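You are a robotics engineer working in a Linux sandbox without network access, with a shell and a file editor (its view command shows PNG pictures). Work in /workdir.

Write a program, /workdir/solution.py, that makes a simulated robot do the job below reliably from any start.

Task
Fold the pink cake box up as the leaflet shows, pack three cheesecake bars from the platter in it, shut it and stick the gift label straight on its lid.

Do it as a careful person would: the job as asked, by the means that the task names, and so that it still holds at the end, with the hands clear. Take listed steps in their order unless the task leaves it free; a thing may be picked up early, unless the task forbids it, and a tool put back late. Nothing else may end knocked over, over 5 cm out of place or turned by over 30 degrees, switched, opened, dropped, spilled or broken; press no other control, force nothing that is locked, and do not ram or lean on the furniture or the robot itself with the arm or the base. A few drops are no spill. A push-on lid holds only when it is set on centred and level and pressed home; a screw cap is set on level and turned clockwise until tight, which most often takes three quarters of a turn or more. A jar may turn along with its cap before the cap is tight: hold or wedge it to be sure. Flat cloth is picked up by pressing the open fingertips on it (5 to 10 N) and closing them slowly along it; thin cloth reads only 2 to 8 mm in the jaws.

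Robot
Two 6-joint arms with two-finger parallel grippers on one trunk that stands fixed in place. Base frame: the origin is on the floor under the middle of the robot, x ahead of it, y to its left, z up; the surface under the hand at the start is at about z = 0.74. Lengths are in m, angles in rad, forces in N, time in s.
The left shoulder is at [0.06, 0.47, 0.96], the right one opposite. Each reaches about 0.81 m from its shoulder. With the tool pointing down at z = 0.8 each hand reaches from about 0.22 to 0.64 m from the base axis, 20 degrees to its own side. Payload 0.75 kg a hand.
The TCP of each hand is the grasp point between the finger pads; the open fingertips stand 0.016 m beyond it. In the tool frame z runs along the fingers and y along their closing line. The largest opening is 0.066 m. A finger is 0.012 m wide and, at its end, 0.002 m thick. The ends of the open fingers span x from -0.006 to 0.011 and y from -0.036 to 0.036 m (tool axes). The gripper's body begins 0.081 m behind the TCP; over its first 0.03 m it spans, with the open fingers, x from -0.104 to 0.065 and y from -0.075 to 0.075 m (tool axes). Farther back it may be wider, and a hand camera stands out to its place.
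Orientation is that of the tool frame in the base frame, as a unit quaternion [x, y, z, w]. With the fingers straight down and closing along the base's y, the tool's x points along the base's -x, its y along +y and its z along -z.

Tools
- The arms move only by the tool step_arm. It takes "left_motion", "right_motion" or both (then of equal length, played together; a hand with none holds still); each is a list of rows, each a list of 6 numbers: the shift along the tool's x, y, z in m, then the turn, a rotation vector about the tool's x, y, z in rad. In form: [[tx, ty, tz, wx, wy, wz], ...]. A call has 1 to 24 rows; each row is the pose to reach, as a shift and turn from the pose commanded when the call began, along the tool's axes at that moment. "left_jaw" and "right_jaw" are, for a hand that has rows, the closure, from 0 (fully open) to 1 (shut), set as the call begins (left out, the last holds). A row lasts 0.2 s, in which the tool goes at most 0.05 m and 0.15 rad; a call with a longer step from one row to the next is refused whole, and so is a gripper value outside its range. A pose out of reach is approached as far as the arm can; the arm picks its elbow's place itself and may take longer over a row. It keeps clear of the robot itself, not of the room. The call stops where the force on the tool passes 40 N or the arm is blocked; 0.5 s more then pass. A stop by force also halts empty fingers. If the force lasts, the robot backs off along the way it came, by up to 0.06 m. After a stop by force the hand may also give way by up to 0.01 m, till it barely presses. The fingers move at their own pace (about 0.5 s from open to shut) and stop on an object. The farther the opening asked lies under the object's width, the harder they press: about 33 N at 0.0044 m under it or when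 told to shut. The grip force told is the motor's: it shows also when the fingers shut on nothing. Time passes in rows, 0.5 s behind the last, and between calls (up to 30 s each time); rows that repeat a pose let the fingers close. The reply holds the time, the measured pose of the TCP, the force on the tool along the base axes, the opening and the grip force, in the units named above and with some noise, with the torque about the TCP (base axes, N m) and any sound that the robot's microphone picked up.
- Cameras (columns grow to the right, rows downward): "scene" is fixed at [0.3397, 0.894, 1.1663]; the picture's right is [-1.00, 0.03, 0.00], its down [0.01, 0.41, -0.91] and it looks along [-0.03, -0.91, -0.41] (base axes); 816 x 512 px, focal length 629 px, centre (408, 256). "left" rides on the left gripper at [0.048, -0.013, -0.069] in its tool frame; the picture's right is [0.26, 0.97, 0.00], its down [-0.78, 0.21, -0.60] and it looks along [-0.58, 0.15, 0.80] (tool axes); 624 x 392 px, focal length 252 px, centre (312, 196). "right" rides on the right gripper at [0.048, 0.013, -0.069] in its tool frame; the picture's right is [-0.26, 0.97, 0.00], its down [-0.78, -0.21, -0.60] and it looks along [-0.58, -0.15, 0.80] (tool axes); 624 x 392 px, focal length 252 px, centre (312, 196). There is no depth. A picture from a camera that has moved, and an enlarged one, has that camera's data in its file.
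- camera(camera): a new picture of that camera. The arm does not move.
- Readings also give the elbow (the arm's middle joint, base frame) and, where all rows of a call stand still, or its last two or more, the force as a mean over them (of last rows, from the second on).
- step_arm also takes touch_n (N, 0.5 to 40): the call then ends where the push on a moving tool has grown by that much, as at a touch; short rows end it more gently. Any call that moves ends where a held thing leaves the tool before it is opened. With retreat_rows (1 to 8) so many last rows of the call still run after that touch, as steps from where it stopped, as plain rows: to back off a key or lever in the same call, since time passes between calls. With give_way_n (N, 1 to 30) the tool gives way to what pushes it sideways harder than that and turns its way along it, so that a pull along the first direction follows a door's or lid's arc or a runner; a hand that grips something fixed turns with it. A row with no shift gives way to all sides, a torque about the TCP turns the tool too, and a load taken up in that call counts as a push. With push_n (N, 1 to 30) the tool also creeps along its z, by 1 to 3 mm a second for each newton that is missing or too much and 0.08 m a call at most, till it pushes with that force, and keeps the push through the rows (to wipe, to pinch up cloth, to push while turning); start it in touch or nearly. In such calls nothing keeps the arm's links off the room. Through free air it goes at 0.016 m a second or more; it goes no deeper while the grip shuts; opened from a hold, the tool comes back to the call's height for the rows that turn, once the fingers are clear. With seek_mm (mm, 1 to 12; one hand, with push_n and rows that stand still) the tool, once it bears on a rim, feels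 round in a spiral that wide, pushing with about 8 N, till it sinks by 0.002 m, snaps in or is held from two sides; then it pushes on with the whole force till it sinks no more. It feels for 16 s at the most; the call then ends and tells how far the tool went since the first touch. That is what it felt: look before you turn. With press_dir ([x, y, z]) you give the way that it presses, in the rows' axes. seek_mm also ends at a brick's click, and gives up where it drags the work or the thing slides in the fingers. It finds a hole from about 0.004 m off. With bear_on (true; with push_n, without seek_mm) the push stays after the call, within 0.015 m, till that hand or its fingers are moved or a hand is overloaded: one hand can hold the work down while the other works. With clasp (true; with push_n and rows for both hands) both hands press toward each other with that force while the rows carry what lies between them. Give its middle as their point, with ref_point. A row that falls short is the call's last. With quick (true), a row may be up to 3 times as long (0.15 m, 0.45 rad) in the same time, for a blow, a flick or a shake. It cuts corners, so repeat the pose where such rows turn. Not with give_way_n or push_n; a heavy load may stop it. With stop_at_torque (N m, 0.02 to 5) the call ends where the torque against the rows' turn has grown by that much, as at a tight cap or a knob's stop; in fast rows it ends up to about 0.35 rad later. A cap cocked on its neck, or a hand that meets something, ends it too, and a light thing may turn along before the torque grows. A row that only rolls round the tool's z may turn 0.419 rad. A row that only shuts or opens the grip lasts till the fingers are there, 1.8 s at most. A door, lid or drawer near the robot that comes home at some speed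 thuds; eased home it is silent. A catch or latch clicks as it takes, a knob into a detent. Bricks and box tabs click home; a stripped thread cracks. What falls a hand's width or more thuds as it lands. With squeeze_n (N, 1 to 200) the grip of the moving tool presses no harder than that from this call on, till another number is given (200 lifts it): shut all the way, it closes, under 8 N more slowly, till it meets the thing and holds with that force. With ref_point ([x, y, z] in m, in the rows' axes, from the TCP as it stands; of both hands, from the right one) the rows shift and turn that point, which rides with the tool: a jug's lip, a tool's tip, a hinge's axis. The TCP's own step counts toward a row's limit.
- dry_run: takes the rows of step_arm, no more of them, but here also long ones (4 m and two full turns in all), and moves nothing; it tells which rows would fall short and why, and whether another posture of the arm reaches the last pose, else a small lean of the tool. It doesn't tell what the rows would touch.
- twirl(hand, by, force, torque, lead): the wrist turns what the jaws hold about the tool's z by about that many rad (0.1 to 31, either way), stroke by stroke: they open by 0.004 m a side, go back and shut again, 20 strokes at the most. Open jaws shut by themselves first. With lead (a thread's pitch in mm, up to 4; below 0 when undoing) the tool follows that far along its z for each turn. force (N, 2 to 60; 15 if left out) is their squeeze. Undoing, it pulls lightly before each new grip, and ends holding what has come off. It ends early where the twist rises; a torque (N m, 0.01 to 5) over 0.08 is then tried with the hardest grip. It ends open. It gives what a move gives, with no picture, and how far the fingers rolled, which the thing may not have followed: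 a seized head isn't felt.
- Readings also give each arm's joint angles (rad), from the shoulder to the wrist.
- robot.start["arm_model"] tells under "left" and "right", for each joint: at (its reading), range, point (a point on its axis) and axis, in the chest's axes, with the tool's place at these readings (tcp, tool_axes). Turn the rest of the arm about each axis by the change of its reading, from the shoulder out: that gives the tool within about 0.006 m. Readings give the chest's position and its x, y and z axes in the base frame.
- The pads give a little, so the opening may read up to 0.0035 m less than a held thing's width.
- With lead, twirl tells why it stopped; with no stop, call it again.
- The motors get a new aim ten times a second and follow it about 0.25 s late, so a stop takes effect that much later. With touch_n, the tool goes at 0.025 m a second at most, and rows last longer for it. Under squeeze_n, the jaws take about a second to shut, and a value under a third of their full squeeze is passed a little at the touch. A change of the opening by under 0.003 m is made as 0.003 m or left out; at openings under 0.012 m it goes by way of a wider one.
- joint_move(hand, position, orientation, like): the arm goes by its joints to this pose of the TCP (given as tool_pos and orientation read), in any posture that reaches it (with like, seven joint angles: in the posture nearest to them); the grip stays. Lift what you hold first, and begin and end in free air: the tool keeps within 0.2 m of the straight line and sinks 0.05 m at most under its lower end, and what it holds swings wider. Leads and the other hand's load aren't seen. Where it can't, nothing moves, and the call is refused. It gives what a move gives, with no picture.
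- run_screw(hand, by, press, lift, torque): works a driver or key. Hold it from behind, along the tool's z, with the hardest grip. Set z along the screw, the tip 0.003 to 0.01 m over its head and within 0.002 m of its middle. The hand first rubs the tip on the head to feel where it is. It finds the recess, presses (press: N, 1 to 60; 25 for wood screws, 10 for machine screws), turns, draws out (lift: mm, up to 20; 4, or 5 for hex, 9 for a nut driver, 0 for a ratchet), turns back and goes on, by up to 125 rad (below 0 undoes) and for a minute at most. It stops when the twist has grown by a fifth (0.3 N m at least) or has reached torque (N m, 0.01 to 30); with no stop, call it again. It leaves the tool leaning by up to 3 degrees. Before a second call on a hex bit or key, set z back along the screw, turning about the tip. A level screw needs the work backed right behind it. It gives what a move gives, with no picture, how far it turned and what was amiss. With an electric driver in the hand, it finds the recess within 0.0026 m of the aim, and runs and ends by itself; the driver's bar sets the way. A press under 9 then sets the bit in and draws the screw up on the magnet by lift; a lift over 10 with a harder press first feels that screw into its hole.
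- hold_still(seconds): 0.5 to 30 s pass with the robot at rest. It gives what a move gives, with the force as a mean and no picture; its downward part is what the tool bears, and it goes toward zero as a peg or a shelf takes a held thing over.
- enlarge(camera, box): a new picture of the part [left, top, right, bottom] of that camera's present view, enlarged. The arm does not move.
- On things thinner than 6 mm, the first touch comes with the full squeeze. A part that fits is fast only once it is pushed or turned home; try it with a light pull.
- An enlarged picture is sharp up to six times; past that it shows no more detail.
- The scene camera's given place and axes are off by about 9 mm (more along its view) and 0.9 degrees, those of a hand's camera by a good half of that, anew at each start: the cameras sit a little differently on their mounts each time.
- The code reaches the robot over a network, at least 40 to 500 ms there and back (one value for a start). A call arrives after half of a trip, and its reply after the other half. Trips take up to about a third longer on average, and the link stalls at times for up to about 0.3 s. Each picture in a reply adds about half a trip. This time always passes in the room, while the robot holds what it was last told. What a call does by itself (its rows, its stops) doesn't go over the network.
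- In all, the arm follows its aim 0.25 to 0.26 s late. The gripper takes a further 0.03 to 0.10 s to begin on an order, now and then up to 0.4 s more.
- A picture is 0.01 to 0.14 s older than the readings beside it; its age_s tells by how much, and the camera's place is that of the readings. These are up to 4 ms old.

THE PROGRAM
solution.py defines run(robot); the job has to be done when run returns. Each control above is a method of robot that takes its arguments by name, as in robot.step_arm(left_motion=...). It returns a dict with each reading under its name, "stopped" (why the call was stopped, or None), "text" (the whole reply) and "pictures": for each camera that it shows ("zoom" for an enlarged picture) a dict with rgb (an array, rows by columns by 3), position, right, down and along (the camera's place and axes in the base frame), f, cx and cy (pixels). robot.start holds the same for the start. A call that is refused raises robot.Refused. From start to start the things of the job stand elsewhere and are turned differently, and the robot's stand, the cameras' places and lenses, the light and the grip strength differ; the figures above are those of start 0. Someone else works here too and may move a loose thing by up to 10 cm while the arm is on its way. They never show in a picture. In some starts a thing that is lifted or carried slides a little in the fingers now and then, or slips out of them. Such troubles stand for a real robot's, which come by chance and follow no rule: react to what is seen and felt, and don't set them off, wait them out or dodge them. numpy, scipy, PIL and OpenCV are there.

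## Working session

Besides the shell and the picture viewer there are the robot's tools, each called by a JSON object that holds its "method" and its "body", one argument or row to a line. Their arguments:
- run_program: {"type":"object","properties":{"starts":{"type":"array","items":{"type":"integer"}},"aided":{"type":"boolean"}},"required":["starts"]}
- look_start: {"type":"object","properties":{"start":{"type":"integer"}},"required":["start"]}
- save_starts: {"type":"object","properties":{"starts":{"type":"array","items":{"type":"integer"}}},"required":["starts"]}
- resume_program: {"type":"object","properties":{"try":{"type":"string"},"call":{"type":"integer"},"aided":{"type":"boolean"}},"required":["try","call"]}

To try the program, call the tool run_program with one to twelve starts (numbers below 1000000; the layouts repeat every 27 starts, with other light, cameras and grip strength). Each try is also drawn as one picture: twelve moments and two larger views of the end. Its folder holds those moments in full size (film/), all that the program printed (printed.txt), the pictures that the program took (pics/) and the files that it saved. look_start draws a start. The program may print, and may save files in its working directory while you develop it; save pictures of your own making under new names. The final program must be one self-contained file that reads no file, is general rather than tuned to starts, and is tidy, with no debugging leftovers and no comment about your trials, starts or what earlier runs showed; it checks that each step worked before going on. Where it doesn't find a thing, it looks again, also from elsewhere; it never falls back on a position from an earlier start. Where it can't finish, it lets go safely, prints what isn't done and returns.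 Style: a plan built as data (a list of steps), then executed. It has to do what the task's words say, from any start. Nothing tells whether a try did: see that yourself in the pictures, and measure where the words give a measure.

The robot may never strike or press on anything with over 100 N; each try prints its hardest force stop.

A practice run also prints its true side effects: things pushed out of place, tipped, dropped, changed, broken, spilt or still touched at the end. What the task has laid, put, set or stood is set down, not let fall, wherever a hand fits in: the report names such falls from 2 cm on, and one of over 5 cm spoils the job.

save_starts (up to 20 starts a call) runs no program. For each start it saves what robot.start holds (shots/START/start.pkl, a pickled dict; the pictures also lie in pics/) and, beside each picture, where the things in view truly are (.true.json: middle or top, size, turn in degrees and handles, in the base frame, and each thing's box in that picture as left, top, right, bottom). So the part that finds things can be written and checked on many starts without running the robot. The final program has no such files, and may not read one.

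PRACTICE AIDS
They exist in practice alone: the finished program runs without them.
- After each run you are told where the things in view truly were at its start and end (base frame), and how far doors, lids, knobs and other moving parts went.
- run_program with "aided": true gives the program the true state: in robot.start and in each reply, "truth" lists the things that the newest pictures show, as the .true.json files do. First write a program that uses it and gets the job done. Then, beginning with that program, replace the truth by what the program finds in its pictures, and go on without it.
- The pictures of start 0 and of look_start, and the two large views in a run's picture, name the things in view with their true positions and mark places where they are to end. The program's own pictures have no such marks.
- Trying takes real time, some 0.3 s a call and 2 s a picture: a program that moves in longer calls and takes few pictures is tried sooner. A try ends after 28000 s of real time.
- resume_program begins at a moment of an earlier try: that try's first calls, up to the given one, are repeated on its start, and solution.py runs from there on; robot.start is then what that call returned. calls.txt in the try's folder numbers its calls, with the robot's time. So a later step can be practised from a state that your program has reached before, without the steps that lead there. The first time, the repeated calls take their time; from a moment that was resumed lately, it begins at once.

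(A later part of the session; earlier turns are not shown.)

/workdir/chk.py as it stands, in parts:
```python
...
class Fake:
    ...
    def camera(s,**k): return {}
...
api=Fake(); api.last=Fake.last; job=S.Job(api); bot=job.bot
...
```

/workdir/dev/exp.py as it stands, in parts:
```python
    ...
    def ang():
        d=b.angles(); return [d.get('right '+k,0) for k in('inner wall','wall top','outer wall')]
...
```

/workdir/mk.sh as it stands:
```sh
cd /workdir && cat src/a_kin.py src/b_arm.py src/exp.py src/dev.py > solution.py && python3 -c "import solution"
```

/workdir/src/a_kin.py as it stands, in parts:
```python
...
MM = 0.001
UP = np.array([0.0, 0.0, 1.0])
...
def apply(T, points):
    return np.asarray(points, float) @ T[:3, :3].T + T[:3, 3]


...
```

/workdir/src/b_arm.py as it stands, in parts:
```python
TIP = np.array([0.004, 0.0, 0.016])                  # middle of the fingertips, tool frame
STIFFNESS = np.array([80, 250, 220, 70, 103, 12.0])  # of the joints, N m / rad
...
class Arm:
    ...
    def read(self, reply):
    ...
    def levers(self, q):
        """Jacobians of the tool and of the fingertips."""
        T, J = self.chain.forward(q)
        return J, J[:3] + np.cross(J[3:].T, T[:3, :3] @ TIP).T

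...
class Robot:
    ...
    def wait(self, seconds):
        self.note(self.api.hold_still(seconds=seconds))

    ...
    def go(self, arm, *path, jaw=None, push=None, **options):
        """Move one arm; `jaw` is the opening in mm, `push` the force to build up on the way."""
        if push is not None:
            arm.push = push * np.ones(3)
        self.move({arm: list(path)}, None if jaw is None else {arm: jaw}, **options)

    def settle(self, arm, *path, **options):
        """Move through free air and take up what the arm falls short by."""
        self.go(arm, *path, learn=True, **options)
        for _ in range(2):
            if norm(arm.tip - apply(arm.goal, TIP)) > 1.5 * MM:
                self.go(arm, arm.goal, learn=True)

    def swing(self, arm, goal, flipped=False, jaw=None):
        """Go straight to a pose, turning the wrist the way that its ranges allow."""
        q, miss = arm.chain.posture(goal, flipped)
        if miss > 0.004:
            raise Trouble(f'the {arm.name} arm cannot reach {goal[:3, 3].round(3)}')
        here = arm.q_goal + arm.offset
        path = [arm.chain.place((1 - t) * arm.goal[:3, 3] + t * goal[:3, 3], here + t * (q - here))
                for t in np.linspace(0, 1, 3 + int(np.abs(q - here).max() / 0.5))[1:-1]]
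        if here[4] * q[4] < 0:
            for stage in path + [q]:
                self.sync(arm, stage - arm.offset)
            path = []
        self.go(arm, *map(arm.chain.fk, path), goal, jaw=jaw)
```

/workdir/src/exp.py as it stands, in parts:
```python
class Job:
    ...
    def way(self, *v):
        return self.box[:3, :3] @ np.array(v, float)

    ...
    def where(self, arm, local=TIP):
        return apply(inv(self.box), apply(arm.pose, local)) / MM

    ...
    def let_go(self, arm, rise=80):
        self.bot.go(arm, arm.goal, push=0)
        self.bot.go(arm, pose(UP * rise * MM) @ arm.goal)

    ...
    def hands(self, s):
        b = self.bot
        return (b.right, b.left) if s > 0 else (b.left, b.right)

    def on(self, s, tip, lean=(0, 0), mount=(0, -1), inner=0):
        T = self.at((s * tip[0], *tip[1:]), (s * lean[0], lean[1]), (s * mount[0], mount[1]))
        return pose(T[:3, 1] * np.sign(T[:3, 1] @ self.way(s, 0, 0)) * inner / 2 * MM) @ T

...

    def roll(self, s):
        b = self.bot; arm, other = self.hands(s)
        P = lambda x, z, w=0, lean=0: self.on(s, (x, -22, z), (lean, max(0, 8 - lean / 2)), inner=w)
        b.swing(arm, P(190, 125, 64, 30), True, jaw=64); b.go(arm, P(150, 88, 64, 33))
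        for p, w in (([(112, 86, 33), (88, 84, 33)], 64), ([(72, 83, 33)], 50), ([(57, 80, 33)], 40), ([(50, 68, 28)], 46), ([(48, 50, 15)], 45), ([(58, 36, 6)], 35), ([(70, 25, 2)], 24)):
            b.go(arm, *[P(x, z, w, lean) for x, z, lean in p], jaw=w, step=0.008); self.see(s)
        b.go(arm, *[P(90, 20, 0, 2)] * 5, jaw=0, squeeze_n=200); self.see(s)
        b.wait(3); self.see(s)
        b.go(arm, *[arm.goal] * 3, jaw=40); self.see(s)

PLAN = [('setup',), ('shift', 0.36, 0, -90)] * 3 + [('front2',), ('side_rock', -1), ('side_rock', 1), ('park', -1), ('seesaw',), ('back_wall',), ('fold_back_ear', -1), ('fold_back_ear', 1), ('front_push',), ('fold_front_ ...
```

{"method": "resume_program", "body": {
  "try": "runs/050_start5",
  "call": 27,
  "aided": true
}}

```text
start 5: the program crashed; ended at 92 s after 43 calls; force stops 1, the hardest at 44 N; side effects: cakebox front is still touched; picture: runs/051_start5/film.png
truly, at the start (base frame, m): pink cake box middle [0.286, 0.003, 0.741], turned -90.0 degrees; cheesecake bar middle [0.465, 0.371, 0.758], turned 20.0 degrees; pink cake box inside top [0.29, 0.003, 0.743], turned -90.0 degrees; cheesecake bar middle [0.493, 0.299, 0.758], turned 25.0 degrees; cheesecake bar middle [0.436, 0.444, 0.758], turned 24.0 degrees; gift label middle [0.562, -0.331, 0.815], turned -124.0 degrees; platter middle [0.465, 0.371, 0.743], turned 22.0 degrees; pink cake box right outer wall middle [0.287, -0.122, 0.741], turned to -0.0 degrees (shut 90.0, open 0.0); pink cake box right wall top middle [0.287, -0.157, 0.741], turned to 0.0 degrees (shut 90.0, open 0.0); pink cake box right front ear middle [0.2, -0.112, 0.741], turned to -0.0 degrees (shut 90.0, open 0.0); pink cake box front wall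 middle [0.199, 0.003, 0.741], turned to -0.0 degrees (shut 90.0, open 0.0); pink cake box right back ear middle [0.373, -0.111, 0.741], turned to 0.0 degrees (shut 90.0, open 0.0); pink cake box back wall middle [0.374, 0.004, 0.741], turned to -0.0 degrees (shut 90.0, open 0.0); pink cake box right inner wall middle [0.287, -0.191, 0.741], turned to 0.0 degrees (shut 90.0, open 0.0); pink cake box right lid wing middle [0.462, -0.101, 0.741], turned to 0.0 degrees (shut 90.0, open 0.0); pink cake box left outer wall middle [0.286, 0.128, 0.741], turned to -0.0 degrees (shut 90.0, open 0.0)
truly, at the end (base frame, m): pink cake box middle [0.36, 0.001, 0.742], turned -92.0 degrees; cheesecake bar middle [0.465, 0.371, 0.758], turned 20.0 degrees; pink cake box inside top [0.364, 0.001, 0.743], turned -92.0 degrees; cheesecake bar middle [0.493, 0.299, 0.758], turned 25.0 degrees; cheesecake bar middle [0.436, 0.444, 0.758], turned 24.0 degrees; gift label middle [0.562, -0.331, 0.815], turned -124.0 degrees; pink cake box front wall middle [0.273, 0.003, 0.742], turned to -0.5 degrees (shut 90.0, open 0.0); pink cake box right front ear middle [0.27, -0.112, 0.742], turned to 0.2 degrees (shut 90.0, open 0.0); pink cake box left inner wall middle [0.365, 0.195, 0.742], turned to 0.1 degrees (shut 90.0, open 0.0); pink cake box left wall top middle [0.364, 0.161, 0.742], turned to -0.1 degrees (shut 90.0, open 0.0); pink cake box left outer wall middle [0.364, 0.126, 0.742], turned to 0.0 degrees (shut 90.0, open 0.0); pink cake box right outer wall middle [0.357, -0.124, 0.742], turned to 0.0 degrees (shut 90.0, open 0.0); pink cake box left front ear middle [0.277, 0.118, 0.742], turned to 0.0 degrees (shut 90.0, open 0.0); pink cake box left back ear middle [0.45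, 0.113, 0.742], turned to 0.0 degrees (shut 90.0, open 0.0); pink cake box right wall top middle [0.356, -0.159, 0.742], turned to -0.1 degrees (shut 90.0, open 0.0); pink cake box right inner wall middle [0.355, -0.193, 0.742], turned to 0.1 degrees (shut 90.0, open 0.0)
truly, parts that move: pink cake box right outer wall turns from 90 (shut) to 0 (open) degrees: -0 at the start, -0 to -0 on the way, 0 at the end; pink cake box right wall top turns from 90 (shut) to 0 (open) degrees: 0 at the start, -0.3 to 0 on the way, -0.1 at the end; pink cake box right front ear turns from 90 (shut) to 0 (open) degrees: -0 at the start, -0 to 0.2 on the way, 0.2 at the end; pink cake box front wall turns from 90 (shut) to 0 (open) degrees: -0 at the start, -0.6 to -0 on the way, -0.5 at the end; pink cake box right back ear turns from 90 (shut) to 0 (open) degrees: 0 at the start, 0 to 0 on the way, 0 at the end; pink cake box back wall turns from 90 (shut) to 0 (open) degrees: -0 at the start, -0 to -0 on the way, -0 at the end; pink cake box right inner wall turns from 90 (shut) to 0 (open) degrees: 0 at the start, 0 to 0.3 on the way, 0.1 at the end; pink cake box right lid wing turns from 90 (shut) to 0 (open) degrees: 0 at the start, 0 to 0 on the way, 0 at the end
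.04011526 0.02810004 7.42871234]
  dragged [array([ 4.6, -1.4, -0.9]), array([ 0.1, -0.7, -1.5])] [-3.01871878  1.14165578  3.24865814] [-3.63968393 -1.60344155  7.1392258 ]
  dragged [array([ 2.4, -1.9, -1.3]), array([ 0.3, -0.7, -1.3])] [-4.98154907  1.71697668  7.5685605 ] [-3.6318493  -1.26859477  8.4025206 ]
  dragged [array([ 0.9, -2.7, -1.5]), array([-0.1, -0.7, -1.5])] [-5.61027991  1.09310454  9.64933878] [-4.66228644 -1.47837899  8.82451978]
  dragged [array([ 1.4, -2.3, -1.3]), array([-0.1, -0.3, -1.4])] [-5.65178215  0.86914082  8.30145995] [-3.42907002 -0.64761328  9.14510161]
== call 47 t=64 next 4:setup |  | ([0.358, 0.0, 0.742], -88.0, 0)
== call 50 t=67 next 5:shift |  | ([0.358, 0.0, 0.742], -88.0, 0)
  hold [-181.5   -1.2    3.8] [-1.03844217 -0.29760382 10.87878232]
  hold [180.9  -0.2   3.5] [0.74920862 0.99213495 7.8048864 ]
  dragged [array([ 4.3,  2.7, -1.4]), array([-1.7, -0.6, -1.5])] [-4.6304617   0.28945902  5.90110832] [3.57534824 0.73688567 4.83355082]
== call 66 t=84 next 6:front2 |  | ([0.36, 0.0, 0.742], -92.0, 0)
   TEXT 71 step_arm ['stops so far: 1, the hardest at 44 N', 'stopped in row 1 (right hand): the force on the tool passed its limit at 44 N (the readings are from after the stop); the commanded pose is now the measured one']
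Traceback (most recent call last):
  File "solution.py", line 566, in run
    getattr(job, name)(*args)
    ~~~~~~~~~~~~~~~~~~^^^^^^^
  File "solution.py", line 429, in front2
    self.rock(self.bot.right, (45, -56.5), (0, -1), 56.6, (-1, 0), 50)
    ~~~~~~~~~^^^^^^^^^^^^^^^^^^^^^^^^^^^^^^^^^^^^^^^^^^^^^^^^^^^^^^^^^
  File "solution.py", line 352, in rock
    b.go(arm, *[arm.goal] * 6, jaw=0, squeeze_n=squeeze); W()
    ~~~~^^^^^^^^^^^^^^^^^^^^^^^^^^^^^^^^^^^^^^^^^^^^^^^^
  File "solution.py", line 258, in go
    self.move({arm: list(path)}, None if jaw is None else {arm: jaw}, **options)
    ~~~~~~~~~^^^^^^^^^^^^^^^^^^^^^^^^^^^^^^^^^^^^^^^^^^^^^^^^^^^^^^^^^^^^^^^^^^^
  File "solution.py", line 246, in move
    raise Trouble(f'a move fell short: {reply["stopped"] or "out of reach"}')
<run_path>.Trouble: a move fell short: stopped in row 1 (right hand): the force on the tool passed its limit at 44 N (the readings are from after the stop); the commanded pose is now the measured one
```

{"method": "resume_program", "body": {
  "try": "runs/050_start5",
  "call": 177,
  "aided": true
}}

```text
start 5: the program ran to its end; ended at 608 s after 170 calls; force stops 0; side effects: cakebox is still touched; picture: runs/052_start5/film.png
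truly, at the start (base frame, m): pink cake box middle [0.286, 0.003, 0.741], turned -90.0 degrees; cheesecake bar middle [0.465, 0.371, 0.758], turned 20.0 degrees; pink cake box inside top [0.29, 0.003, 0.743], turned -90.0 degrees; cheesecake bar middle [0.493, 0.299, 0.758], turned 25.0 degrees; cheesecake bar middle [0.436, 0.444, 0.758], turned 24.0 degrees; gift label middle [0.562, -0.331, 0.815], turned -124.0 degrees; platter middle [0.465, 0.371, 0.743], turned 22.0 degrees; pink cake box right outer wall middle [0.287, -0.122, 0.741], turned to -0.0 degrees (shut 90.0, open 0.0); pink cake box right wall top middle [0.287, -0.157, 0.741], turned to 0.0 degrees (shut 90.0, open 0.0); pink cake box right front ear middle [0.2, -0.112, 0.741], turned to -0.0 degrees (shut 90.0, open 0.0); pink cake box front wall middle [0.199, 0.003, 0.741], turned to -0.0 degrees (shut 90.0, open 0.0); pink cake box right back ear middle [0.373, -0.111, 0.741], turned to 0.0 degrees (shut 90.0, open 0.0); pink cake box back wall middle [0.374, 0.004, 0.741], turned to -0.0 degrees (shut 90.0, open 0.0); pink cake box right inner wall middle [0.287, -0.191, 0.741], turned to 0.0 degrees (shut 90.0, open 0.0); pink cake box right lid wing middle [0.462, -0.101, 0.741], turned to 0.0 degrees (shut 90.0, open 0.0); pink cake box left outer wall middle [0.286, 0.128, 0.741], turned to -0.0 degrees (shut 90.0, open 0.0)
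truly, at the end (base frame, m): pink cake box middle [0.355, -0.001, 0.741], turned -83.0 degrees; pink cake box inside top [0.359, -0.001, 0.743], turned -83.0 degrees; gift label middle [0.562, -0.331, 0.815], turned -124.0 degrees; pink cake box right front ear middle [0.33, -0.104, 0.775], turned to 68.2 degrees (shut 90.0, open 0.0); pink cake box left inner wall middle [0.339, 0.126, 0.818], turned to 23.1 degrees (shut 90.0, open 0.0); pink cake box right back ear middle [0.403, -0.089, 0.775], turned to 82.2 degrees (shut 90.0, open 0.0); pink cake box right outer wall middle [0.371, -0.125, 0.742], turned to 0.4 degrees (shut 90.0, open 0.0); pink cake box front wall middle [0.295, -0.009, 0.772], turned to 81.7 degrees (shut 90.0, open 0.0); pink cake box left lid wing middle [0.416, 0.113, 0.858], turned to 0.2 degrees (shut 90.0, open 0.0); pink cake box left wall top middle [0.338, 0.138, 0.787], turned to 49.1 degrees (shut 90.0, open 0.0); pink cake box right wall top middle [0.375, -0.16, 0.742], turned to 1.1 degrees (shut 90.0, open 0.0); pink cake box left front ear middle [0.307, 0.088, 0.775], turned to 79.6 degrees (shut 90.0, open 0.0); pink cake box back wall middle [0.416, 0.006, 0.773], turned to 81.4 degrees (shut 90.0, open 0.0); pink cake box left back ear middle [0.38, 0.097, 0.775], turned to 80.8 degrees (shut 90.0, open 0.0); pink cake box left outer wall middle [0.341, 0.115, 0.763], turned to 41.5 degrees (shut 90.0, open 0.0); pink cake box right inner wall middle [0.379, -0.191, 0.755], turned to 22.1 degrees (shut 90.0, open 0.0)
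truly, parts that move: pink cake box right outer wall turns from 90 (shut) to 0 (open) degrees: -0 at the start, -2.4 to 0.6 on the way, 0.4 at the end; pink cake box right wall top turns from 90 (shut) to 0 (open) degrees: 0 at the start, -0.7 to 1.5 on the way, 1.1 at the end; pink cake box right front ear turns from 90 (shut) to 0 (open) degrees: -0 at the start, -32.9 to 130 on the way, 68.2 at the end; pink cake box front wall turns from 90 (shut) to 0 (open) degrees: -0 at the start, -0 to 149.7 on the way, 81.7 at the end; pink cake box right back ear turns from 90 (shut) to 0 (open) degrees: 0 at the start, -46.2 to 140.1 on the way, 82.2 at the end; pink cake box back wall turns from 90 (shut) to 0 (open) degrees: -0 at the start, -0 to 153.4 on the way, 81.4 at the end; pink cake box right inner wall turns from 90 (shut) to 0 (open) degrees: 0 at the start, 0 to 22.3 on the way, 22.1 at the end; pink cake box right lid wing turns from 90 (shut) to 0 (open) degrees: 0 at the start, 0 to 0.1 on the way, 0.1 at the end
1 2 BW=89 LBE=81 LIW=21 L=-12 RBE=140 | 350 -5 741 -85 0
   91 40 37 F 0 1 0 BW=89 LBE=81 LIW=21 RBE=93 RIW=22 | 350 -5 742 -85 0
   91 39 36 F 1 2 -1 BW=89 LBE=81 LIW=21 RBE=82 RIW=22 | 350 -5 742 -85 0
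   99 -16 128 F 2 2 -2 LBE=81 LIW=21 RBE=82 | 350 -5 742 -85 0
   219 -78 172 F 0 1 -1 FW=37 LBE=81 LIW=21 | 350 -4 742 -85 0
== call 246 t=403 next 14:front_push | FW=37 LBE=81 LIW=21 | ([0.35, -0.004, 0.742], -85.0, 0)
  hold [139.4   1.6   5.1] [ 0.34926677  0.31186191 23.87828471]
   38 -127 19 F 0 0 0 BW=89 FW=37 LBE=81 RBE=82 RIW=22 | 350 -4 741 -85 0
   44 -29 29 F -14 16 22 BW=89 FW=142 LBE=81 LFE=-8 RBE=82 RFE=-8 RIW=22 | 351 -4 741 -85 0
   45 -25 25 F -9 7 11 BW=89 FW=150 LBE=81 LFE=-33 RBE=82 RFE=-33 RIW=22 | 352 -4 741 -85 0
   37 -85 107 F 0 0 -2 BW=89 FW=89 LBE=81 LFE=-16 RBE=82 RFE=-16 RIW=22 | 352 -4 741 -85 0
== call 264 t=453 next 15:fold_front_ear | BW=89 FW=89 LBE=81 LFE=-16 RBE=82 RFE=-16 RIW=22 | ([0.352, -0.004, 0.741], -85.0, 0)
   -117 -56 38 F 1 0 5 FW=89 LBE=81 LIW=21 RBE=82 RFE=-16 RIW=22 | 351 -4 741 -85 0
0.0018
   -68 -37 39 F -3 7 4 BW=89 FW=85 LBE=81 LFE=135 RBE=82 RFE=-15 RIW=22 | 352 -4 741 -86 0
   -90 -27 112 F 0 0 -1 FW=87 LBE=81 LFE=80 RBE=82 RFE=-15 RIW=22 | 352 -4 741 -86 0
== call 280 t=485 next 16:fold_front_ear | FW=87 LBE=81 LFE=80 RBE=82 RFE=-15 RIW=22 | ([0.352, -0.004, 0.741], -86.0, 0)
  hold [-137.9  -25.2    4.4] [-0.01793282  0.12386106 24.49963114]
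   118 -56 38 F -1 0 7 FW=90 LBE=81 LFE=80 LIW=21 RBE=82 RIW=22 | 352 -5 742 -86 0
0.0018
   73 -30 39 F -3 -7 6 FW=86 LBE=81 LFE=80 LIW=21 RBE=82 RFE=130 RIW=22 | 357 -2 742 -84 0
   92 -23 111 F 0 0 0 FW=88 LBE=81 LFE=80 LIW=21 RBE=82 RFE=77 | 357 -2 742 -84 0
== call 306 t=538 next 17:lift_side | FW=88 LBE=81 LFE=80 LIW=21 RBE=82 RFE=77 | ([0.357, -0.002, 0.742], -84.0, 0)
  hold [ 56.6 -22.    4.2] [ 0.73989669 -1.76031519 24.30019961]
   -165 -4 47 F 3 -6 -2 4.0 None 74.4 87.2 79.5 80.6 1.9
   -100 -3 111 F -3 5 2 83.9 None 10.3 83.6 88.4 88.3 1.9
   -147 -5 95 F 0 0 0 44.7 -1.0 23.7 83.5 79.6 None 55.9
== call 332 t=589 next 18:crease_top | FW=84 LFE=80 LIW=24 LOW=45 RBE=82 RFE=68 | ([0.355, -0.001, 0.741], -83.0, 0)
   -138 -9 47 F 0 0 1 44.7 -1.0 23.8 83.5 79.6 80.8 55.9
   -116 -7 63 F 0 3 1 69.8 0.8 9.3 81.7 85.1 85.0 2.2
   -149 -7 32 F 0 1 2 25.2 86.5 11.5 81.7 79.6 80.8 2.2
   -118 -8 119 F 0 0 -2 None None 23.1 81.7 79.6 80.8 30.3
== call 347 t=608 next 19:end | BW=81 FW=82 LBE=81 LFE=80 LIW=23 RBE=82 RFE=68 | ([0.355, -0.001, 0.741], -83.0, 0)
```

```bash
cd /workdir; python3 - <<'E'
s=open('src/b_arm.py').read()
s=s.replace("    def swing(self","""    def insist(self, arm, *path, along, most=8, within=1.0, **options):
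        \"\"\"Move against a spring, and push as hard as it takes to get there in one direction.\"\"\"
        self.go(arm, *path, **options)
        for _ in range(3):
            short = (apply(arm.goal, TIP) - arm.tip) @ along
            if abs(short) < within * MM:
                break
            give = ((along @ arm.levers(arm.q)[1]) ** 2 / STIFFNESS).sum()
            force = arm.push @ along
            self.go(arm, arm.goal, push=arm.push + along * (np.clip(force + 0.8 * short / give, -most, most) - force))

    def swing(self""")
open('src/b_arm.py','w').write(s)
s=open('src/exp.py').read()
a=s.index("    def roll(self, s):"); b=s.index("PLAN =")
s=s[:a]+'''    def roll(self, s, X=97):
        b = self.bot; arm, other = self.hands(s); inward = self.way(-s, 0, 0); w = 45
        P = lambda x, z, lean, w=w: self.on(s, (x, -22, z), (lean, max(0, 8 - lean / 2)), inner=-w)
        def see():
            f = [self.where(arm, TIP + [0, k * arm.width / 2, 0]) for k in (-1, 1)]
            print('   fingers', *[p[[0, 2]].round(1) for p in f], 'push %.1f' % (arm.push @ inward), end=''); self.see(s)
        b.swing(arm, P(230, 95, 30), True, jaw=w); b.settle(arm, P(190, 72, 33))
        b.go(arm, P(135, 56, 33), P(112, 52, 33), step=0.008, push=2 * inward); see()
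        for z, lean in ((50, 33), (46, 24), (43, 16), (38, 8), (30, 2)):
            b.insist(arm, P(X, z, lean), along=inward, step=0.005); see()
        for w, z in ((36, 26), (27, 23), (18, 20)):
            b.go(arm, P(X - 1, z, 2, w)); b.insist(arm, arm.goal, arm.goal, jaw=w, along=inward); see()
        b.go(arm, P(90, 20, 2, 0)); b.go(arm, *[arm.goal] * 5, jaw=0, squeeze_n=200); see()
        b.wait(3); see()
        b.go(arm, *[arm.goal] * 3, jaw=40, push=0); see()

'''+s[b:]
s=s.replace("('crease_top', -1)]#, ","('crease_top', -1), ")
open('src/exp.py','w').write(s)
E
sh mk.sh; python3 chk.py | tail -4
```

```text
fold_front_ear [1]
lift_side [-1]
crease_top [-1]
roll [-1]
```

{"method": "resume_program", "body": {
  "try": "runs/052_start5",
  "call": 347,
  "aided": true
}}

```text
start 5: the program crashed; ended at 643 s after 36 calls; force stops 1, the hardest at 51 N; side effects: cakebox left roll is still touched; picture: runs/053_start5/film.png
truly, at the start (base frame, m): pink cake box middle [0.286, 0.003, 0.741], turned -90.0 degrees; cheesecake bar middle [0.465, 0.371, 0.758], turned 20.0 degrees; pink cake box inside top [0.29, 0.003, 0.743], turned -90.0 degrees; cheesecake bar middle [0.493, 0.299, 0.758], turned 25.0 degrees; cheesecake bar middle [0.436, 0.444, 0.758], turned 24.0 degrees; gift label middle [0.562, -0.331, 0.815], turned -124.0 degrees; platter middle [0.465, 0.371, 0.743], turned 22.0 degrees; pink cake box right outer wall middle [0.287, -0.122, 0.741], turned to -0.0 degrees (shut 90.0, open 0.0); pink cake box right wall top middle [0.287, -0.157, 0.741], turned to 0.0 degrees (shut 90.0, open 0.0); pink cake box right front ear middle [0.2, -0.112, 0.741], turned to -0.0 degrees (shut 90.0, open 0.0); pink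 cake box front wall middle [0.199, 0.003, 0.741], turned to -0.0 degrees (shut 90.0, open 0.0); pink cake box right back ear middle [0.373, -0.111, 0.741], turned to 0.0 degrees (shut 90.0, open 0.0); pink cake box back wall middle [0.374, 0.004, 0.741], turned to -0.0 degrees (shut 90.0, open 0.0); pink cake box right inner wall middle [0.287, -0.191, 0.741], turned to 0.0 degrees (shut 90.0, open 0.0); pink cake box right lid wing middle [0.462, -0.101, 0.741], turned to 0.0 degrees (shut 90.0, open 0.0); pink cake box left outer wall middle [0.286, 0.128, 0.741], turned to -0.0 degrees (shut 90.0, open 0.0)
truly, at the end (base frame, m): pink cake box middle [0.356, -0.001, 0.741], turned -83.0 degrees; pink cake box inside top [0.36, -0.001, 0.743], turned -83.0 degrees; cheesecake bar middle [0.493, 0.299, 0.758], turned 25.0 degrees; gift label middle [0.562, -0.331, 0.815], turned -124.0 degrees; pink cake box left wall top middle [0.345, 0.088, 0.804], turned to 93.3 degrees (shut 90.0, open 0.0); pink cake box left inner wall middle [0.349, 0.057, 0.79], turned to 24.6 degrees (shut 90.0, open 0.0); pink cake box right front ear middle [0.333, -0.104, 0.773], turned to 68.2 degrees (shut 90.0, open 0.0); pink cake box left outer wall middle [0.344, 0.091, 0.773], turned to 90.0 degrees (shut 90.0, open 0.0); pink cake box right back ear middle [0.399, -0.09, 0.772], turned to 82.1 degrees (shut 90.0, open 0.0); pink cake box right outer wall middle [0.371, -0.125, 0.742], turned to 0.4 degrees (shut 90.0, open 0.0); pink cake box front wall middle [0.298, -0.008, 0.773], turned to 87.3 degrees (shut 90.0, open 0.0); pink cake box left lid wing middle [0.403, 0.11, 0.86], turned to 0.2 degrees (shut 90.0, open 0.0); pink cake box right wall top middle [0.375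, -0.16, 0.742], turned to 1.1 degrees (shut 90.0, open 0.0); pink cake box back wall middle [0.413, 0.006, 0.773], turned to 88.5 degrees (shut 90.0, open 0.0); pink cake box lid middle [0.416, 0.006, 0.859], turned to -0.7 degrees (shut 90.0, open 0.0); pink cake box right inner wall middle [0.379, -0.191, 0.755], turned to 22.1 degrees (shut 90.0, open 0.0)
truly, parts that move: pink cake box right outer wall turns from 90 (shut) to 0 (open) degrees: -0 at the start, -2.4 to 0.5 on the way, 0.4 at the end; pink cake box right wall top turns from 90 (shut) to 0 (open) degrees: 0 at the start, -0.6 to 1.5 on the way, 1.1 at the end; pink cake box right front ear turns from 90 (shut) to 0 (open) degrees: -0 at the start, -32.9 to 130 on the way, 68.2 at the end; pink cake box front wall turns from 90 (shut) to 0 (open) degrees: -0 at the start, -0 to 149.7 on the way, 87.3 at the end; pink cake box right back ear turns from 90 (shut) to 0 (open) degrees: 0 at the start, -21.6 to 140.1 on the way, 82.1 at the end; pink cake box back wall turns from 90 (shut) to 0 (open) degrees: -0 at the start, -0 to 93.6 on the way, 88.5 at the end; pink cake box right inner wall turns from 90 (shut) to 0 (open) degrees: 0 at the start, 0 to 22.2 on the way, 22.1 at the end; pink cake box right lid wing turns from 90 (shut) to 0 (open) degrees: 0 at the start, 0 to 0.1 on the way, 0.1 at the end
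resume /workdir/ck/608.00_0.3337_0.3426.pkl /workdir/ck/608.00_0.3339_0.3428.pkl
   fingers [-101.8   66.5] [-65.3  91.9] push 2.0   -84 -20 79 F -4 6 16 74.9 91.6 8.3 81.8 97.3 98.3 44.5
   fingers [-83.9  67.4] [-48.5  92.4] push -8.0   -66 -20 80 F -5 0 20 90.7 89.4 9.9 85.5 103.0 106.3 43.3
   fingers [-85.5  67. ] [-46.4  86.7] push -8.0   -66 -19 77 F -6 3 24 89.1 93.6 9.9 86.3 97.1 100.7 43.8
   fingers [-84.9  66.6] [-43.1  80.6] push -8.0   -64 -19 74 F -6 3 25 89.3 97.4 10.1 87.2 95.1 98.5 44.1
   fingers [-84.6  66.4] [-40.9  74.7] push -8.0   -63 -18 71 F -8 5 31 89.3 97.8 17.4 87.2 93.3 96.0 44.5
   fingers [-84.1  66.1] [-39.1  70. ] push -8.0   -62 -18 68 F -8 8 37 89.6 98.2 23.3 87.3 93.0 95.0 45.1
   TEXT 383 step_arm ['stops so far: 1, the hardest at 51 N', 'stopped in row 1 (left hand): the force on the tool passed its limit at 51 N (the readings are from after the stop); the commanded pose is now the measured one']
Traceback (most recent call last):
  File "solution.py", line 583, in run
    getattr(job, name)(*args)
    ~~~~~~~~~~~~~~~~~~^^^^^^^
  File "solution.py", line 523, in roll
    b.go(arm, P(X - 1, z, 2, w)); b.insist(arm, arm.goal, arm.goal, jaw=w, along=inward); see()
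    ~~~~^^^^^^^^^^^^^^^^^^^^^^^^
  File "solution.py", line 258, in go
    self.move({arm: list(path)}, None if jaw is None else {arm: jaw}, **options)
    ~~~~~~~~~^^^^^^^^^^^^^^^^^^^^^^^^^^^^^^^^^^^^^^^^^^^^^^^^^^^^^^^^^^^^^^^^^^^
  File "solution.py", line 246, in move
    raise Trouble(f'a move fell short: {reply["stopped"] or "out of reach"}')
<run_path>.Trouble: a move fell short: stopped in row 1 (left hand): the force on the tool passed its limit at 51 N (the readings are from after the stop); the commanded pose is now the measured one
```

```bash
cd /workdir; python3 - <<'E'
s=open('src/exp.py').read()
a=s.index("        b.swing(arm, P(230, 95, 30)"); b=s.index("        for w, z in ((36")
s=s[:a]+'''        b.swing(arm, P(240, 85, 30, 64), True, jaw=64); b.settle(arm, P(205, 56, 33, 64))
        b.go(arm, P(150, 46, 33, 64), P(125, 42, 33, 64), step=0.008, push=2 * inward); see()
        b.go(arm, P(110, 44, 33, 64), step=0.008); see()
        w = 50
        b.go(arm, P(110, 46, 35, w)); b.go(arm, arm.goal, jaw=w); see()
        for z, lean in ((48, 35), (46, 26), (43, 18), (39, 10), (33, 2)):
            b.insist(arm, P(X, z, lean, w), along=inward, step=0.005); see()
'''+s[b:]
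s=s.replace("((36, 26), (27, 23), (18, 20))","((42, 28), (33, 24), (22, 20))")
open('src/exp.py','w').write(s)
E
sh mk.sh; python3 chk.py | tail -2
```

```text
crease_top [-1]
roll [-1]
```

{"method": "resume_program", "body": {
  "try": "runs/052_start5",
  "call": 347,
  "aided": true
}}

```text
start 5: the program ran to its end; ended at 659 s after 54 calls; force stops 0; side effects: cakebox is still touched; cakebox left inner is still touched; picture: runs/054_start5/film.png
truly, at the start (base frame, m): pink cake box middle [0.286, 0.003, 0.741], turned -90.0 degrees; cheesecake bar middle [0.465, 0.371, 0.758], turned 20.0 degrees; pink cake box inside top [0.29, 0.003, 0.743], turned -90.0 degrees; cheesecake bar middle [0.493, 0.299, 0.758], turned 25.0 degrees; cheesecake bar middle [0.436, 0.444, 0.758], turned 24.0 degrees; gift label middle [0.562, -0.331, 0.815], turned -124.0 degrees; platter middle [0.465, 0.371, 0.743], turned 22.0 degrees; pink cake box right outer wall middle [0.287, -0.122, 0.741], turned to -0.0 degrees (shut 90.0, open 0.0); pink cake box right wall top middle [0.287, -0.157, 0.741], turned to 0.0 degrees (shut 90.0, open 0.0); pink cake box right front ear middle [0.2, -0.112, 0.741], turned to -0.0 degrees (shut 90.0, open 0.0); pink cake box front wall middle [0.199, 0.003, 0.741], turned to -0.0 degrees (shut 90.0, open 0.0); pink cake box right back ear middle [0.373, -0.111, 0.741], turned to 0.0 degrees (shut 90.0, open 0.0); pink cake box back wall middle [0.374, 0.004, 0.741], turned to -0.0 degrees (shut 90.0, open 0.0); pink cake box right inner wall middle [0.287, -0.191, 0.741], turned to 0.0 degrees (shut 90.0, open 0.0); pink cake box right lid wing middle [0.462, -0.101, 0.741], turned to 0.0 degrees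 (shut 90.0, open 0.0); pink cake box left outer wall middle [0.286, 0.128, 0.741], turned to -0.0 degrees (shut 90.0, open 0.0)
truly, at the end (base frame, m): pink cake box middle [0.355, 0.0, 0.741], turned -83.0 degrees; pink cake box inside top [0.359, 0.0, 0.743], turned -83.0 degrees; gift label middle [0.562, -0.331, 0.815], turned -124.0 degrees; pink cake box left outer wall middle [0.344, 0.093, 0.773], turned to 88.9 degrees (shut 90.0, open 0.0); pink cake box left inner wall middle [0.346, 0.078, 0.778], turned to 98.6 degrees (shut 90.0, open 0.0); pink cake box left wall top middle [0.344, 0.09, 0.806], turned to 65.0 degrees (shut 90.0, open 0.0); pink cake box right front ear middle [0.33, -0.103, 0.774], turned to 68.2 degrees (shut 90.0, open 0.0); pink cake box right back ear middle [0.402, -0.088, 0.775], turned to 82.1 degrees (shut 90.0, open 0.0); pink cake box right outer wall middle [0.371, -0.124, 0.742], turned to 0.5 degrees (shut 90.0, open 0.0); pink cake box front wall middle [0.295, -0.008, 0.772], turned to 82.4 degrees (shut 90.0, open 0.0); pink cake box right wall top middle [0.375, -0.159, 0.742], turned to 1.0 degrees (shut 90.0, open 0.0); pink cake box back wall middle [0.415, 0.007, 0.773], turned to 82.4 degrees (shut 90.0, open 0.0); pink cake box left lid wing middle [0.414, 0.113, 0.859], turned to 0.2 degrees (shut 90.0, open 0.0); pink cake box right inner wall middle [0.379, -0.19, 0.755], turned to 22.1 degrees (shut 90.0, open 0.0); pink cake box right lid wing middle [0.44, -0.096, 0.859], turned to 0.1 degrees (shut 90.0, open 0.0); pink cake box lid middle [0.427, 0.009, 0.858], turned to -0.7 degrees (shut 90.0, open 0.0)
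truly, parts that move: pink cake box right outer wall turns from 90 (shut) to 0 (open) degrees: -0 at the start, -0 to 0.5 on the way, 0.5 at the end; pink cake box right wall top turns from 90 (shut) to 0 (open) degrees: 0 at the start, 0 to 1.1 on the way, 1 at the end; pink cake box right front ear turns from 90 (shut) to 0 (open) degrees: -0 at the start, -0 to 68.2 on the way, 68.2 at the end; pink cake box front wall turns from 90 (shut) to 0 (open) degrees: -0 at the start, -0 to 82.4 on the way, 82.4 at the end; pink cake box right back ear turns from 90 (shut) to 0 (open) degrees: 0 at the start, 0 to 82.2 on the way, 82.1 at the end; pink cake box back wall turns from 90 (shut) to 0 (open) degrees: -0 at the start, -0 to 82.4 on the way, 82.4 at the end; pink cake box right inner wall turns from 90 (shut) to 0 (open) degrees: 0 at the start, 0 to 22.1 on the way, 22.1 at the end; pink cake box right lid wing turns from 90 (shut) to 0 (open) degrees: 0 at the start, 0 to 0.1 on the way, 0.1 at the end
resume /workdir/ck/608.00_0.3337_0.3426.pkl /workdir/ck/608.00_0.3339_0.3428.pkl
   fingers [-121.5   43.9] [-67.7  79.2] push 2.0   -95 -23 62 F -1 2 1 62.4 61.1 41.2 81.0 82.9 None 64.3
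   fingers [-106.9   44.8] [-52.9  80.1] push 2.0   -80 -22 62 F -1 3 2 73.5 56.1 39.2 80.9 85.7 None 64.5
   fingers [-105.8   47.3] [-64.6  76.4] push 2.0   -85 -22 62 F 2 -1 -2 75.7 56.3 38.3 80.8 86.2 None 50.5
   fingers [-94.   48.4] [-52.8  77.5] push -3.5   -73 -22 63 F 0 1 0 89.9 48.4 33.6 80.8 89.5 None 50.4
   fingers [-97.2  45.8] [-51.8  67.9] push 1.3   -74 -21 57 F 0 3 0 85.6 58.1 40.6 80.8 88.5 None 50.5
   fingers [-96.6  42.8] [-48.6  58.2] push -1.2   -73 -22 50 F -1 3 1 86.3 65.5 44.4 80.8 88.7 None 50.4
   fingers [-97.3  38.9] [-47.7  47.6] push -0.6   -72 -20 43 F -1 2 2 85.1 64.3 58.2 80.9 88.4 None 50.4
   fingers [-98.   33.1] [-47.6  34.9] push -0.6   -73 -21 34 F 0 3 1 87.3 71.9 61.7 81.4 88.9 None 50.4
   fingers [-95.6  26.7] [-52.8  28.3] push -0.6   -74 -22 28 F 0 -2 1 87.9 73.8 68.5 81.5 89.1 None 42.8
   fingers [-96.1  21.7] [-63.3  22.9] push -1.3   -80 -23 22 F 1 -2 1 88.6 75.3 79.9 81.6 89.2 None 32.9
   fingers [-95.4  19.1] [-73.2  19.9] push -1.8   -84 -23 20 F 1 -4 0 89.0 75.1 91.5 81.9 89.3 None 22.2
   fingers [-94.1  19. ] [-85.8  19.3] push -1.8   -90 -23 19 F 1 -4 0 89.9 69.8 110.3 82.2 89.5 None 8.3
   fingers [-94.2  19. ] [-85.9  19.3] push -1.8   -90 -23 19 F 1 -3 1 89.9 69.7 110.3 82.4 89.5 None 8.3
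   fingers [-112.    18.1] [-71.5  19.4] push 0.0   -92 -21 19 F 0 -1 -2 88.9 65.0 98.7 82.4 89.3 None 40.5
== call 401 t=659 next 20:end | BW=82 FW=82 LFE=89 LIW=99 LOW=89 LWT=65 RBE=82 RFE=68 RIW=22 | ([0.355, 0.0, 0.741], -83.0, 0)
```

```bash
cd /workdir; python3 - <<'E'
s=open('src/exp.py').read()
a=s.index("        for z, lean in ((48, 35)"); b=s.index("PLAN =")
s=s[:a]+'''        for z, lean in ((48, 35), (46, 26), (43, 18), (39, 10)):
            b.insist(arm, P(X, z, lean, w), along=inward, step=0.005); see()
        for w, z in ((41, 39), (32, 38), (23, 37)):
            b.go(arm, P(X - 1, z, 2, w)); b.insist(arm, arm.goal, arm.goal, jaw=w, along=inward); see()

    def seat(self, s):
        b = self.bot; arm, other = self.hands(s); inward = self.way(-s, 0, 0)
        P = lambda x, z, lean, w: self.on(s, (x, -22, z), (lean, max(0, 8 - lean / 2)), inner=-w)
        def see():
            f = [self.where(arm, TIP + [0, k * arm.width / 2, 0]) for k in (-1, 1)]
            print('   fingers', *[p[[0, 2]].round(1) for p in f], 'push %.1f' % (arm.push @ inward), b.heard, end=''); self.see(s)
        b.go(arm, P(95, 32, 2, 15)); b.go(arm, P(95, 28, 2, 15), jaw=15, step=0.002); see()
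        b.go(arm, P(90.5, 22, 2, 0), jaw=0, squeeze_n=8, step=0.001, push=-6 * UP); see()
        b.go(arm, P(90.5, 14, 2, 0), step=0.002, push=-14 * UP); see()
        b.go(arm, P(90.5, 10, 2, 0), step=0.002, push=-18 * UP); see()
        b.go(arm, *[arm.goal] * 3, jaw=40, push=0); see()

'''+s[b:]
s=s.replace("('roll', -1)]","('roll', -1), ('seat', -1)]")
open('src/exp.py','w').write(s)
E
sh mk.sh; python3 chk.py | tail -2; grep -n -i "sound\|click" runs/054_start5/printed.txt | head
```

```text
roll [-1]
seat [-1]
```

{"method": "resume_program", "body": {
  "try": "runs/052_start5",
  "call": 347,
  "aided": true
}}

```text
start 5: the program ran to its end; ended at 660 s after 56 calls; force stops 0; side effects: cakebox is still touched; cakebox left inner is still touched; picture: runs/055_start5/film.png
truly, at the start (base frame, m): pink cake box middle [0.286, 0.003, 0.741], turned -90.0 degrees; cheesecake bar middle [0.465, 0.371, 0.758], turned 20.0 degrees; pink cake box inside top [0.29, 0.003, 0.743], turned -90.0 degrees; cheesecake bar middle [0.493, 0.299, 0.758], turned 25.0 degrees; cheesecake bar middle [0.436, 0.444, 0.758], turned 24.0 degrees; gift label middle [0.562, -0.331, 0.815], turned -124.0 degrees; platter middle [0.465, 0.371, 0.743], turned 22.0 degrees; pink cake box right outer wall middle [0.287, -0.122, 0.741], turned to -0.0 degrees (shut 90.0, open 0.0); pink cake box right wall top middle [0.287, -0.157, 0.741], turned to 0.0 degrees (shut 90.0, open 0.0); pink cake box right front ear middle [0.2, -0.112, 0.741], turned to -0.0 degrees (shut 90.0, open 0.0); pink cake box front wall middle [0.199, 0.003, 0.741], turned to -0.0 degrees (shut 90.0, open 0.0); pink cake box right back ear middle [0.373, -0.111, 0.741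], turned to 0.0 degrees (shut 90.0, open 0.0); pink cake box back wall middle [0.374, 0.004, 0.741], turned to -0.0 degrees (shut 90.0, open 0.0); pink cake box right inner wall middle [0.287, -0.191, 0.741], turned to 0.0 degrees (shut 90.0, open 0.0); pink cake box right lid wing middle [0.462, -0.101, 0.741], turned to 0.0 degrees (shut 90.0, open 0.0); pink cake box left outer wall middle [0.286, 0.128, 0.741], turned to -0.0 degrees (shut 90.0, open 0.0)
truly, at the end (base frame, m): pink cake box middle [0.355, -0.001, 0.741], turned -83.0 degrees; gift label middle [0.562, -0.331, 0.815], turned -124.0 degrees; pink cake box left outer wall middle [0.343, 0.092, 0.773], turned to 89.4 degrees (shut 90.0, open 0.0); pink cake box left inner wall middle [0.345, 0.082, 0.776], turned to 102.2 degrees (shut 90.0, open 0.0); pink cake box right front ear middle [0.33, -0.104, 0.775], turned to 68.2 degrees (shut 90.0, open 0.0); pink cake box left wall top middle [0.344, 0.089, 0.806], turned to 70.0 degrees (shut 90.0, open 0.0); pink cake box right back ear middle [0.403, -0.089, 0.775], turned to 82.1 degrees (shut 90.0, open 0.0); pink cake box right outer wall middle [0.371, -0.125, 0.742], turned to 0.4 degrees (shut 90.0, open 0.0); pink cake box front wall middle [0.295, -0.009, 0.772], turned to 82.2 degrees (shut 90.0, open 0.0); pink cake box right wall top middle [0.375, -0.159, 0.742], turned to 1.1 degrees (shut 90.0, open 0.0); pink cake box back wall middle [0.416, 0.007, 0.773], turned to 82.1 degrees (shut 90.0, open 0.0); pink cake box right inner wall middle [0.379, -0.191, 0.754], turned to 22.1 degrees (shut 90.0, open 0.0); pink cake box left lid wing middle [0.415, 0.113, 0.859], turned to 0.2 degrees (shut 90.0, open 0.0); pink cake box right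 lid wing middle [0.441, -0.096, 0.859], turned to 0.1 degrees (shut 90.0, open 0.0); pink cake box lid middle [0.428, 0.008, 0.858], turned to -0.7 degrees (shut 90.0, open 0.0); pink cake box tuck flap middle [0.44, 0.01, 0.94], turned to 0.0 degrees (shut 90.0, open 0.0)
truly, parts that move: pink cake box right outer wall turns from 90 (shut) to 0 (open) degrees: -0 at the start, -0 to 0.4 on the way, 0.4 at the end; pink cake box right wall top turns from 90 (shut) to 0 (open) degrees: 0 at the start, 0 to 1.1 on the way, 1.1 at the end; pink cake box right front ear turns from 90 (shut) to 0 (open) degrees: -0 at the start, -0 to 68.2 on the way, 68.2 at the end; pink cake box front wall turns from 90 (shut) to 0 (open) degrees: -0 at the start, -0 to 82.2 on the way, 82.2 at the end; pink cake box right back ear turns from 90 (shut) to 0 (open) degrees: 0 at the start, 0 to 82.2 on the way, 82.1 at the end; pink cake box back wall turns from 90 (shut) to 0 (open) degrees: -0 at the start, -0 to 82.1 on the way, 82.1 at the end; pink cake box right inner wall turns from 90 (shut) to 0 (open) degrees: 0 at the start, 0 to 22.1 on the way, 22.1 at the end; pink cake box right lid wing turns from 90 (shut) to 0 (open) degrees: 0 at the start, 0 to 0.1 on the way, 0.1 at the end
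resume /workdir/ck/608.00_0.3337_0.3426.pkl /workdir/ck/608.00_0.3339_0.3428.pkl
   fingers [-122.1   43.7] [-68.4  79.1] push 2.0   -95 -23 61 F -1 1 1 62.4 61.0 41.0 81.0 82.9 None 64.3
   fingers [-107.3   44.5] [-53.4  79.8] push 2.0   -80 -23 62 F -1 3 2 72.7 56.6 39.6 80.9 85.5 None 64.5
   fingers [-106.4   46.8] [-65.3  76. ] push 2.0   -86 -23 61 F 1 -2 -1 74.8 56.9 38.6 80.9 86.0 None 50.4
   fingers [-94.3  47.6] [-53.2  76.7] push -3.0   -74 -22 62 F -2 1 2 89.2 49.0 33.5 80.9 89.3 None 50.4
   fingers [-97.7  45. ] [-52.2  66.9] push 1.1   -75 -20 56 F -1 3 0 85.5 58.4 41.1 80.9 88.5 None 50.5
   fingers [-95.6  42.3] [-47.6  58.1] push -1.3   -72 -22 50 F 0 2 3 87.6 64.9 43.9 80.9 89.0 None 50.5
   fingers [-97.9  39.3] [-48.4  48.1] push -1.3   -73 -21 44 F -2 2 3 85.1 63.7 59.1 80.9 88.4 None 50.3
   fingers [-95.2  39.1] [-54.8  40.5] push -1.3   -75 -22 40 F 0 2 1 87.7 72.7 61.5 81.1 89.0 None 40.4
   fingers [-95.9  35.4] [-63.2  36.5] push -1.3   -80 -22 36 F 2 -4 -1 88.2 72.9 73.0 81.2 89.1 None 32.7
   fingers [-96.1  34.3] [-72.9  35.1] push -2.7   -85 -24 35 F 3 -5 -1 88.8 72.8 87.5 81.3 89.2 None 23.2
== call 391 t=650 next 20:seat | BW=81 FW=81 LFE=89 LIW=88 LOW=89 LWT=73 RBE=82 RFE=68 RIW=22 | ([0.355, -0.001, 0.741], -83.0, 0)
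   fingers [-94.  31.] [-80.1  31.5] push -2.7    -87 -23 31 F -2 0 8 89.3 73.3 99.3 81.7 89.4 None 13.9
   fingers [-93.8  27.2] [-80.   27.9] push 0.0    -87 -23 28 F -1 0 16 89.3 72.9 100.0 82.0 89.4 None 13.8
   fingers [-94.   12.7] [-77.9  13.6] push 0.0    -86 -23 13 F 3 -6 14 89.4 72.4 100.9 82.0 89.4 None 16.1
   fingers [-94.1   4.4] [-79.8   5.1] push 0.0    -87 -26 5 F 4 -9 12 89.6 70.0 105.6 82.1 89.6 89.6 14.4
   fingers [-118.8    4.3] [-79.5   4.7] push 0.0    -99 -26 4 F -4 6 8 89.6 70.0 105.6 82.1 89.6 None 39.3
== call 403 t=660 next 21:end | BW=82 FW=82 LFE=89 LIW=103 LOW=89 LWT=70 RBE=82 RFE=68 RIW=22 | ([0.355, -0.001, 0.741], -83.0, 0)
```

```bash
cd /workdir; python3 - <<'E'
s=open('src/exp.py').read()
a=s.index("        b.go(arm, P(95, 32, 2, 15))"); b=s.index("PLAN =")
s=s[:a]+'''        b.go(arm, P(95, 30, 2, 14)); b.go(arm, arm.goal, jaw=14); see()
        self.let_go(other, 100); see()
        E = lambda z: self.on(-s, (98, -3, z), (5, -6), (1, 0))
        b.go(other, E(110), jaw=46); b.settle(other, E(72)); b.api.camera(camera=other.name)
        for z in (60, 56, 52, 48):
            b.go(other, E(z), step=0.002); print(self.where(other).round(1), other.force.round(1), ang('back wall'), end=''); see()
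        for w in (11, 8, 0):
            b.go(arm, P(90 + w / 2, 28, 2, w), arm.goal, arm.goal, jaw=w, push=0); see()
        b.go(arm, *[arm.goal] * 3, jaw=11); see()
        b.go(arm, *[arm.goal] * 3, jaw=40, push=0); see()

'''+s[b:]
open('src/exp.py','w').write(s)
E
sh mk.sh; python3 chk.py | tail -2
```

```text
roll [-1]
seat [-1]
```

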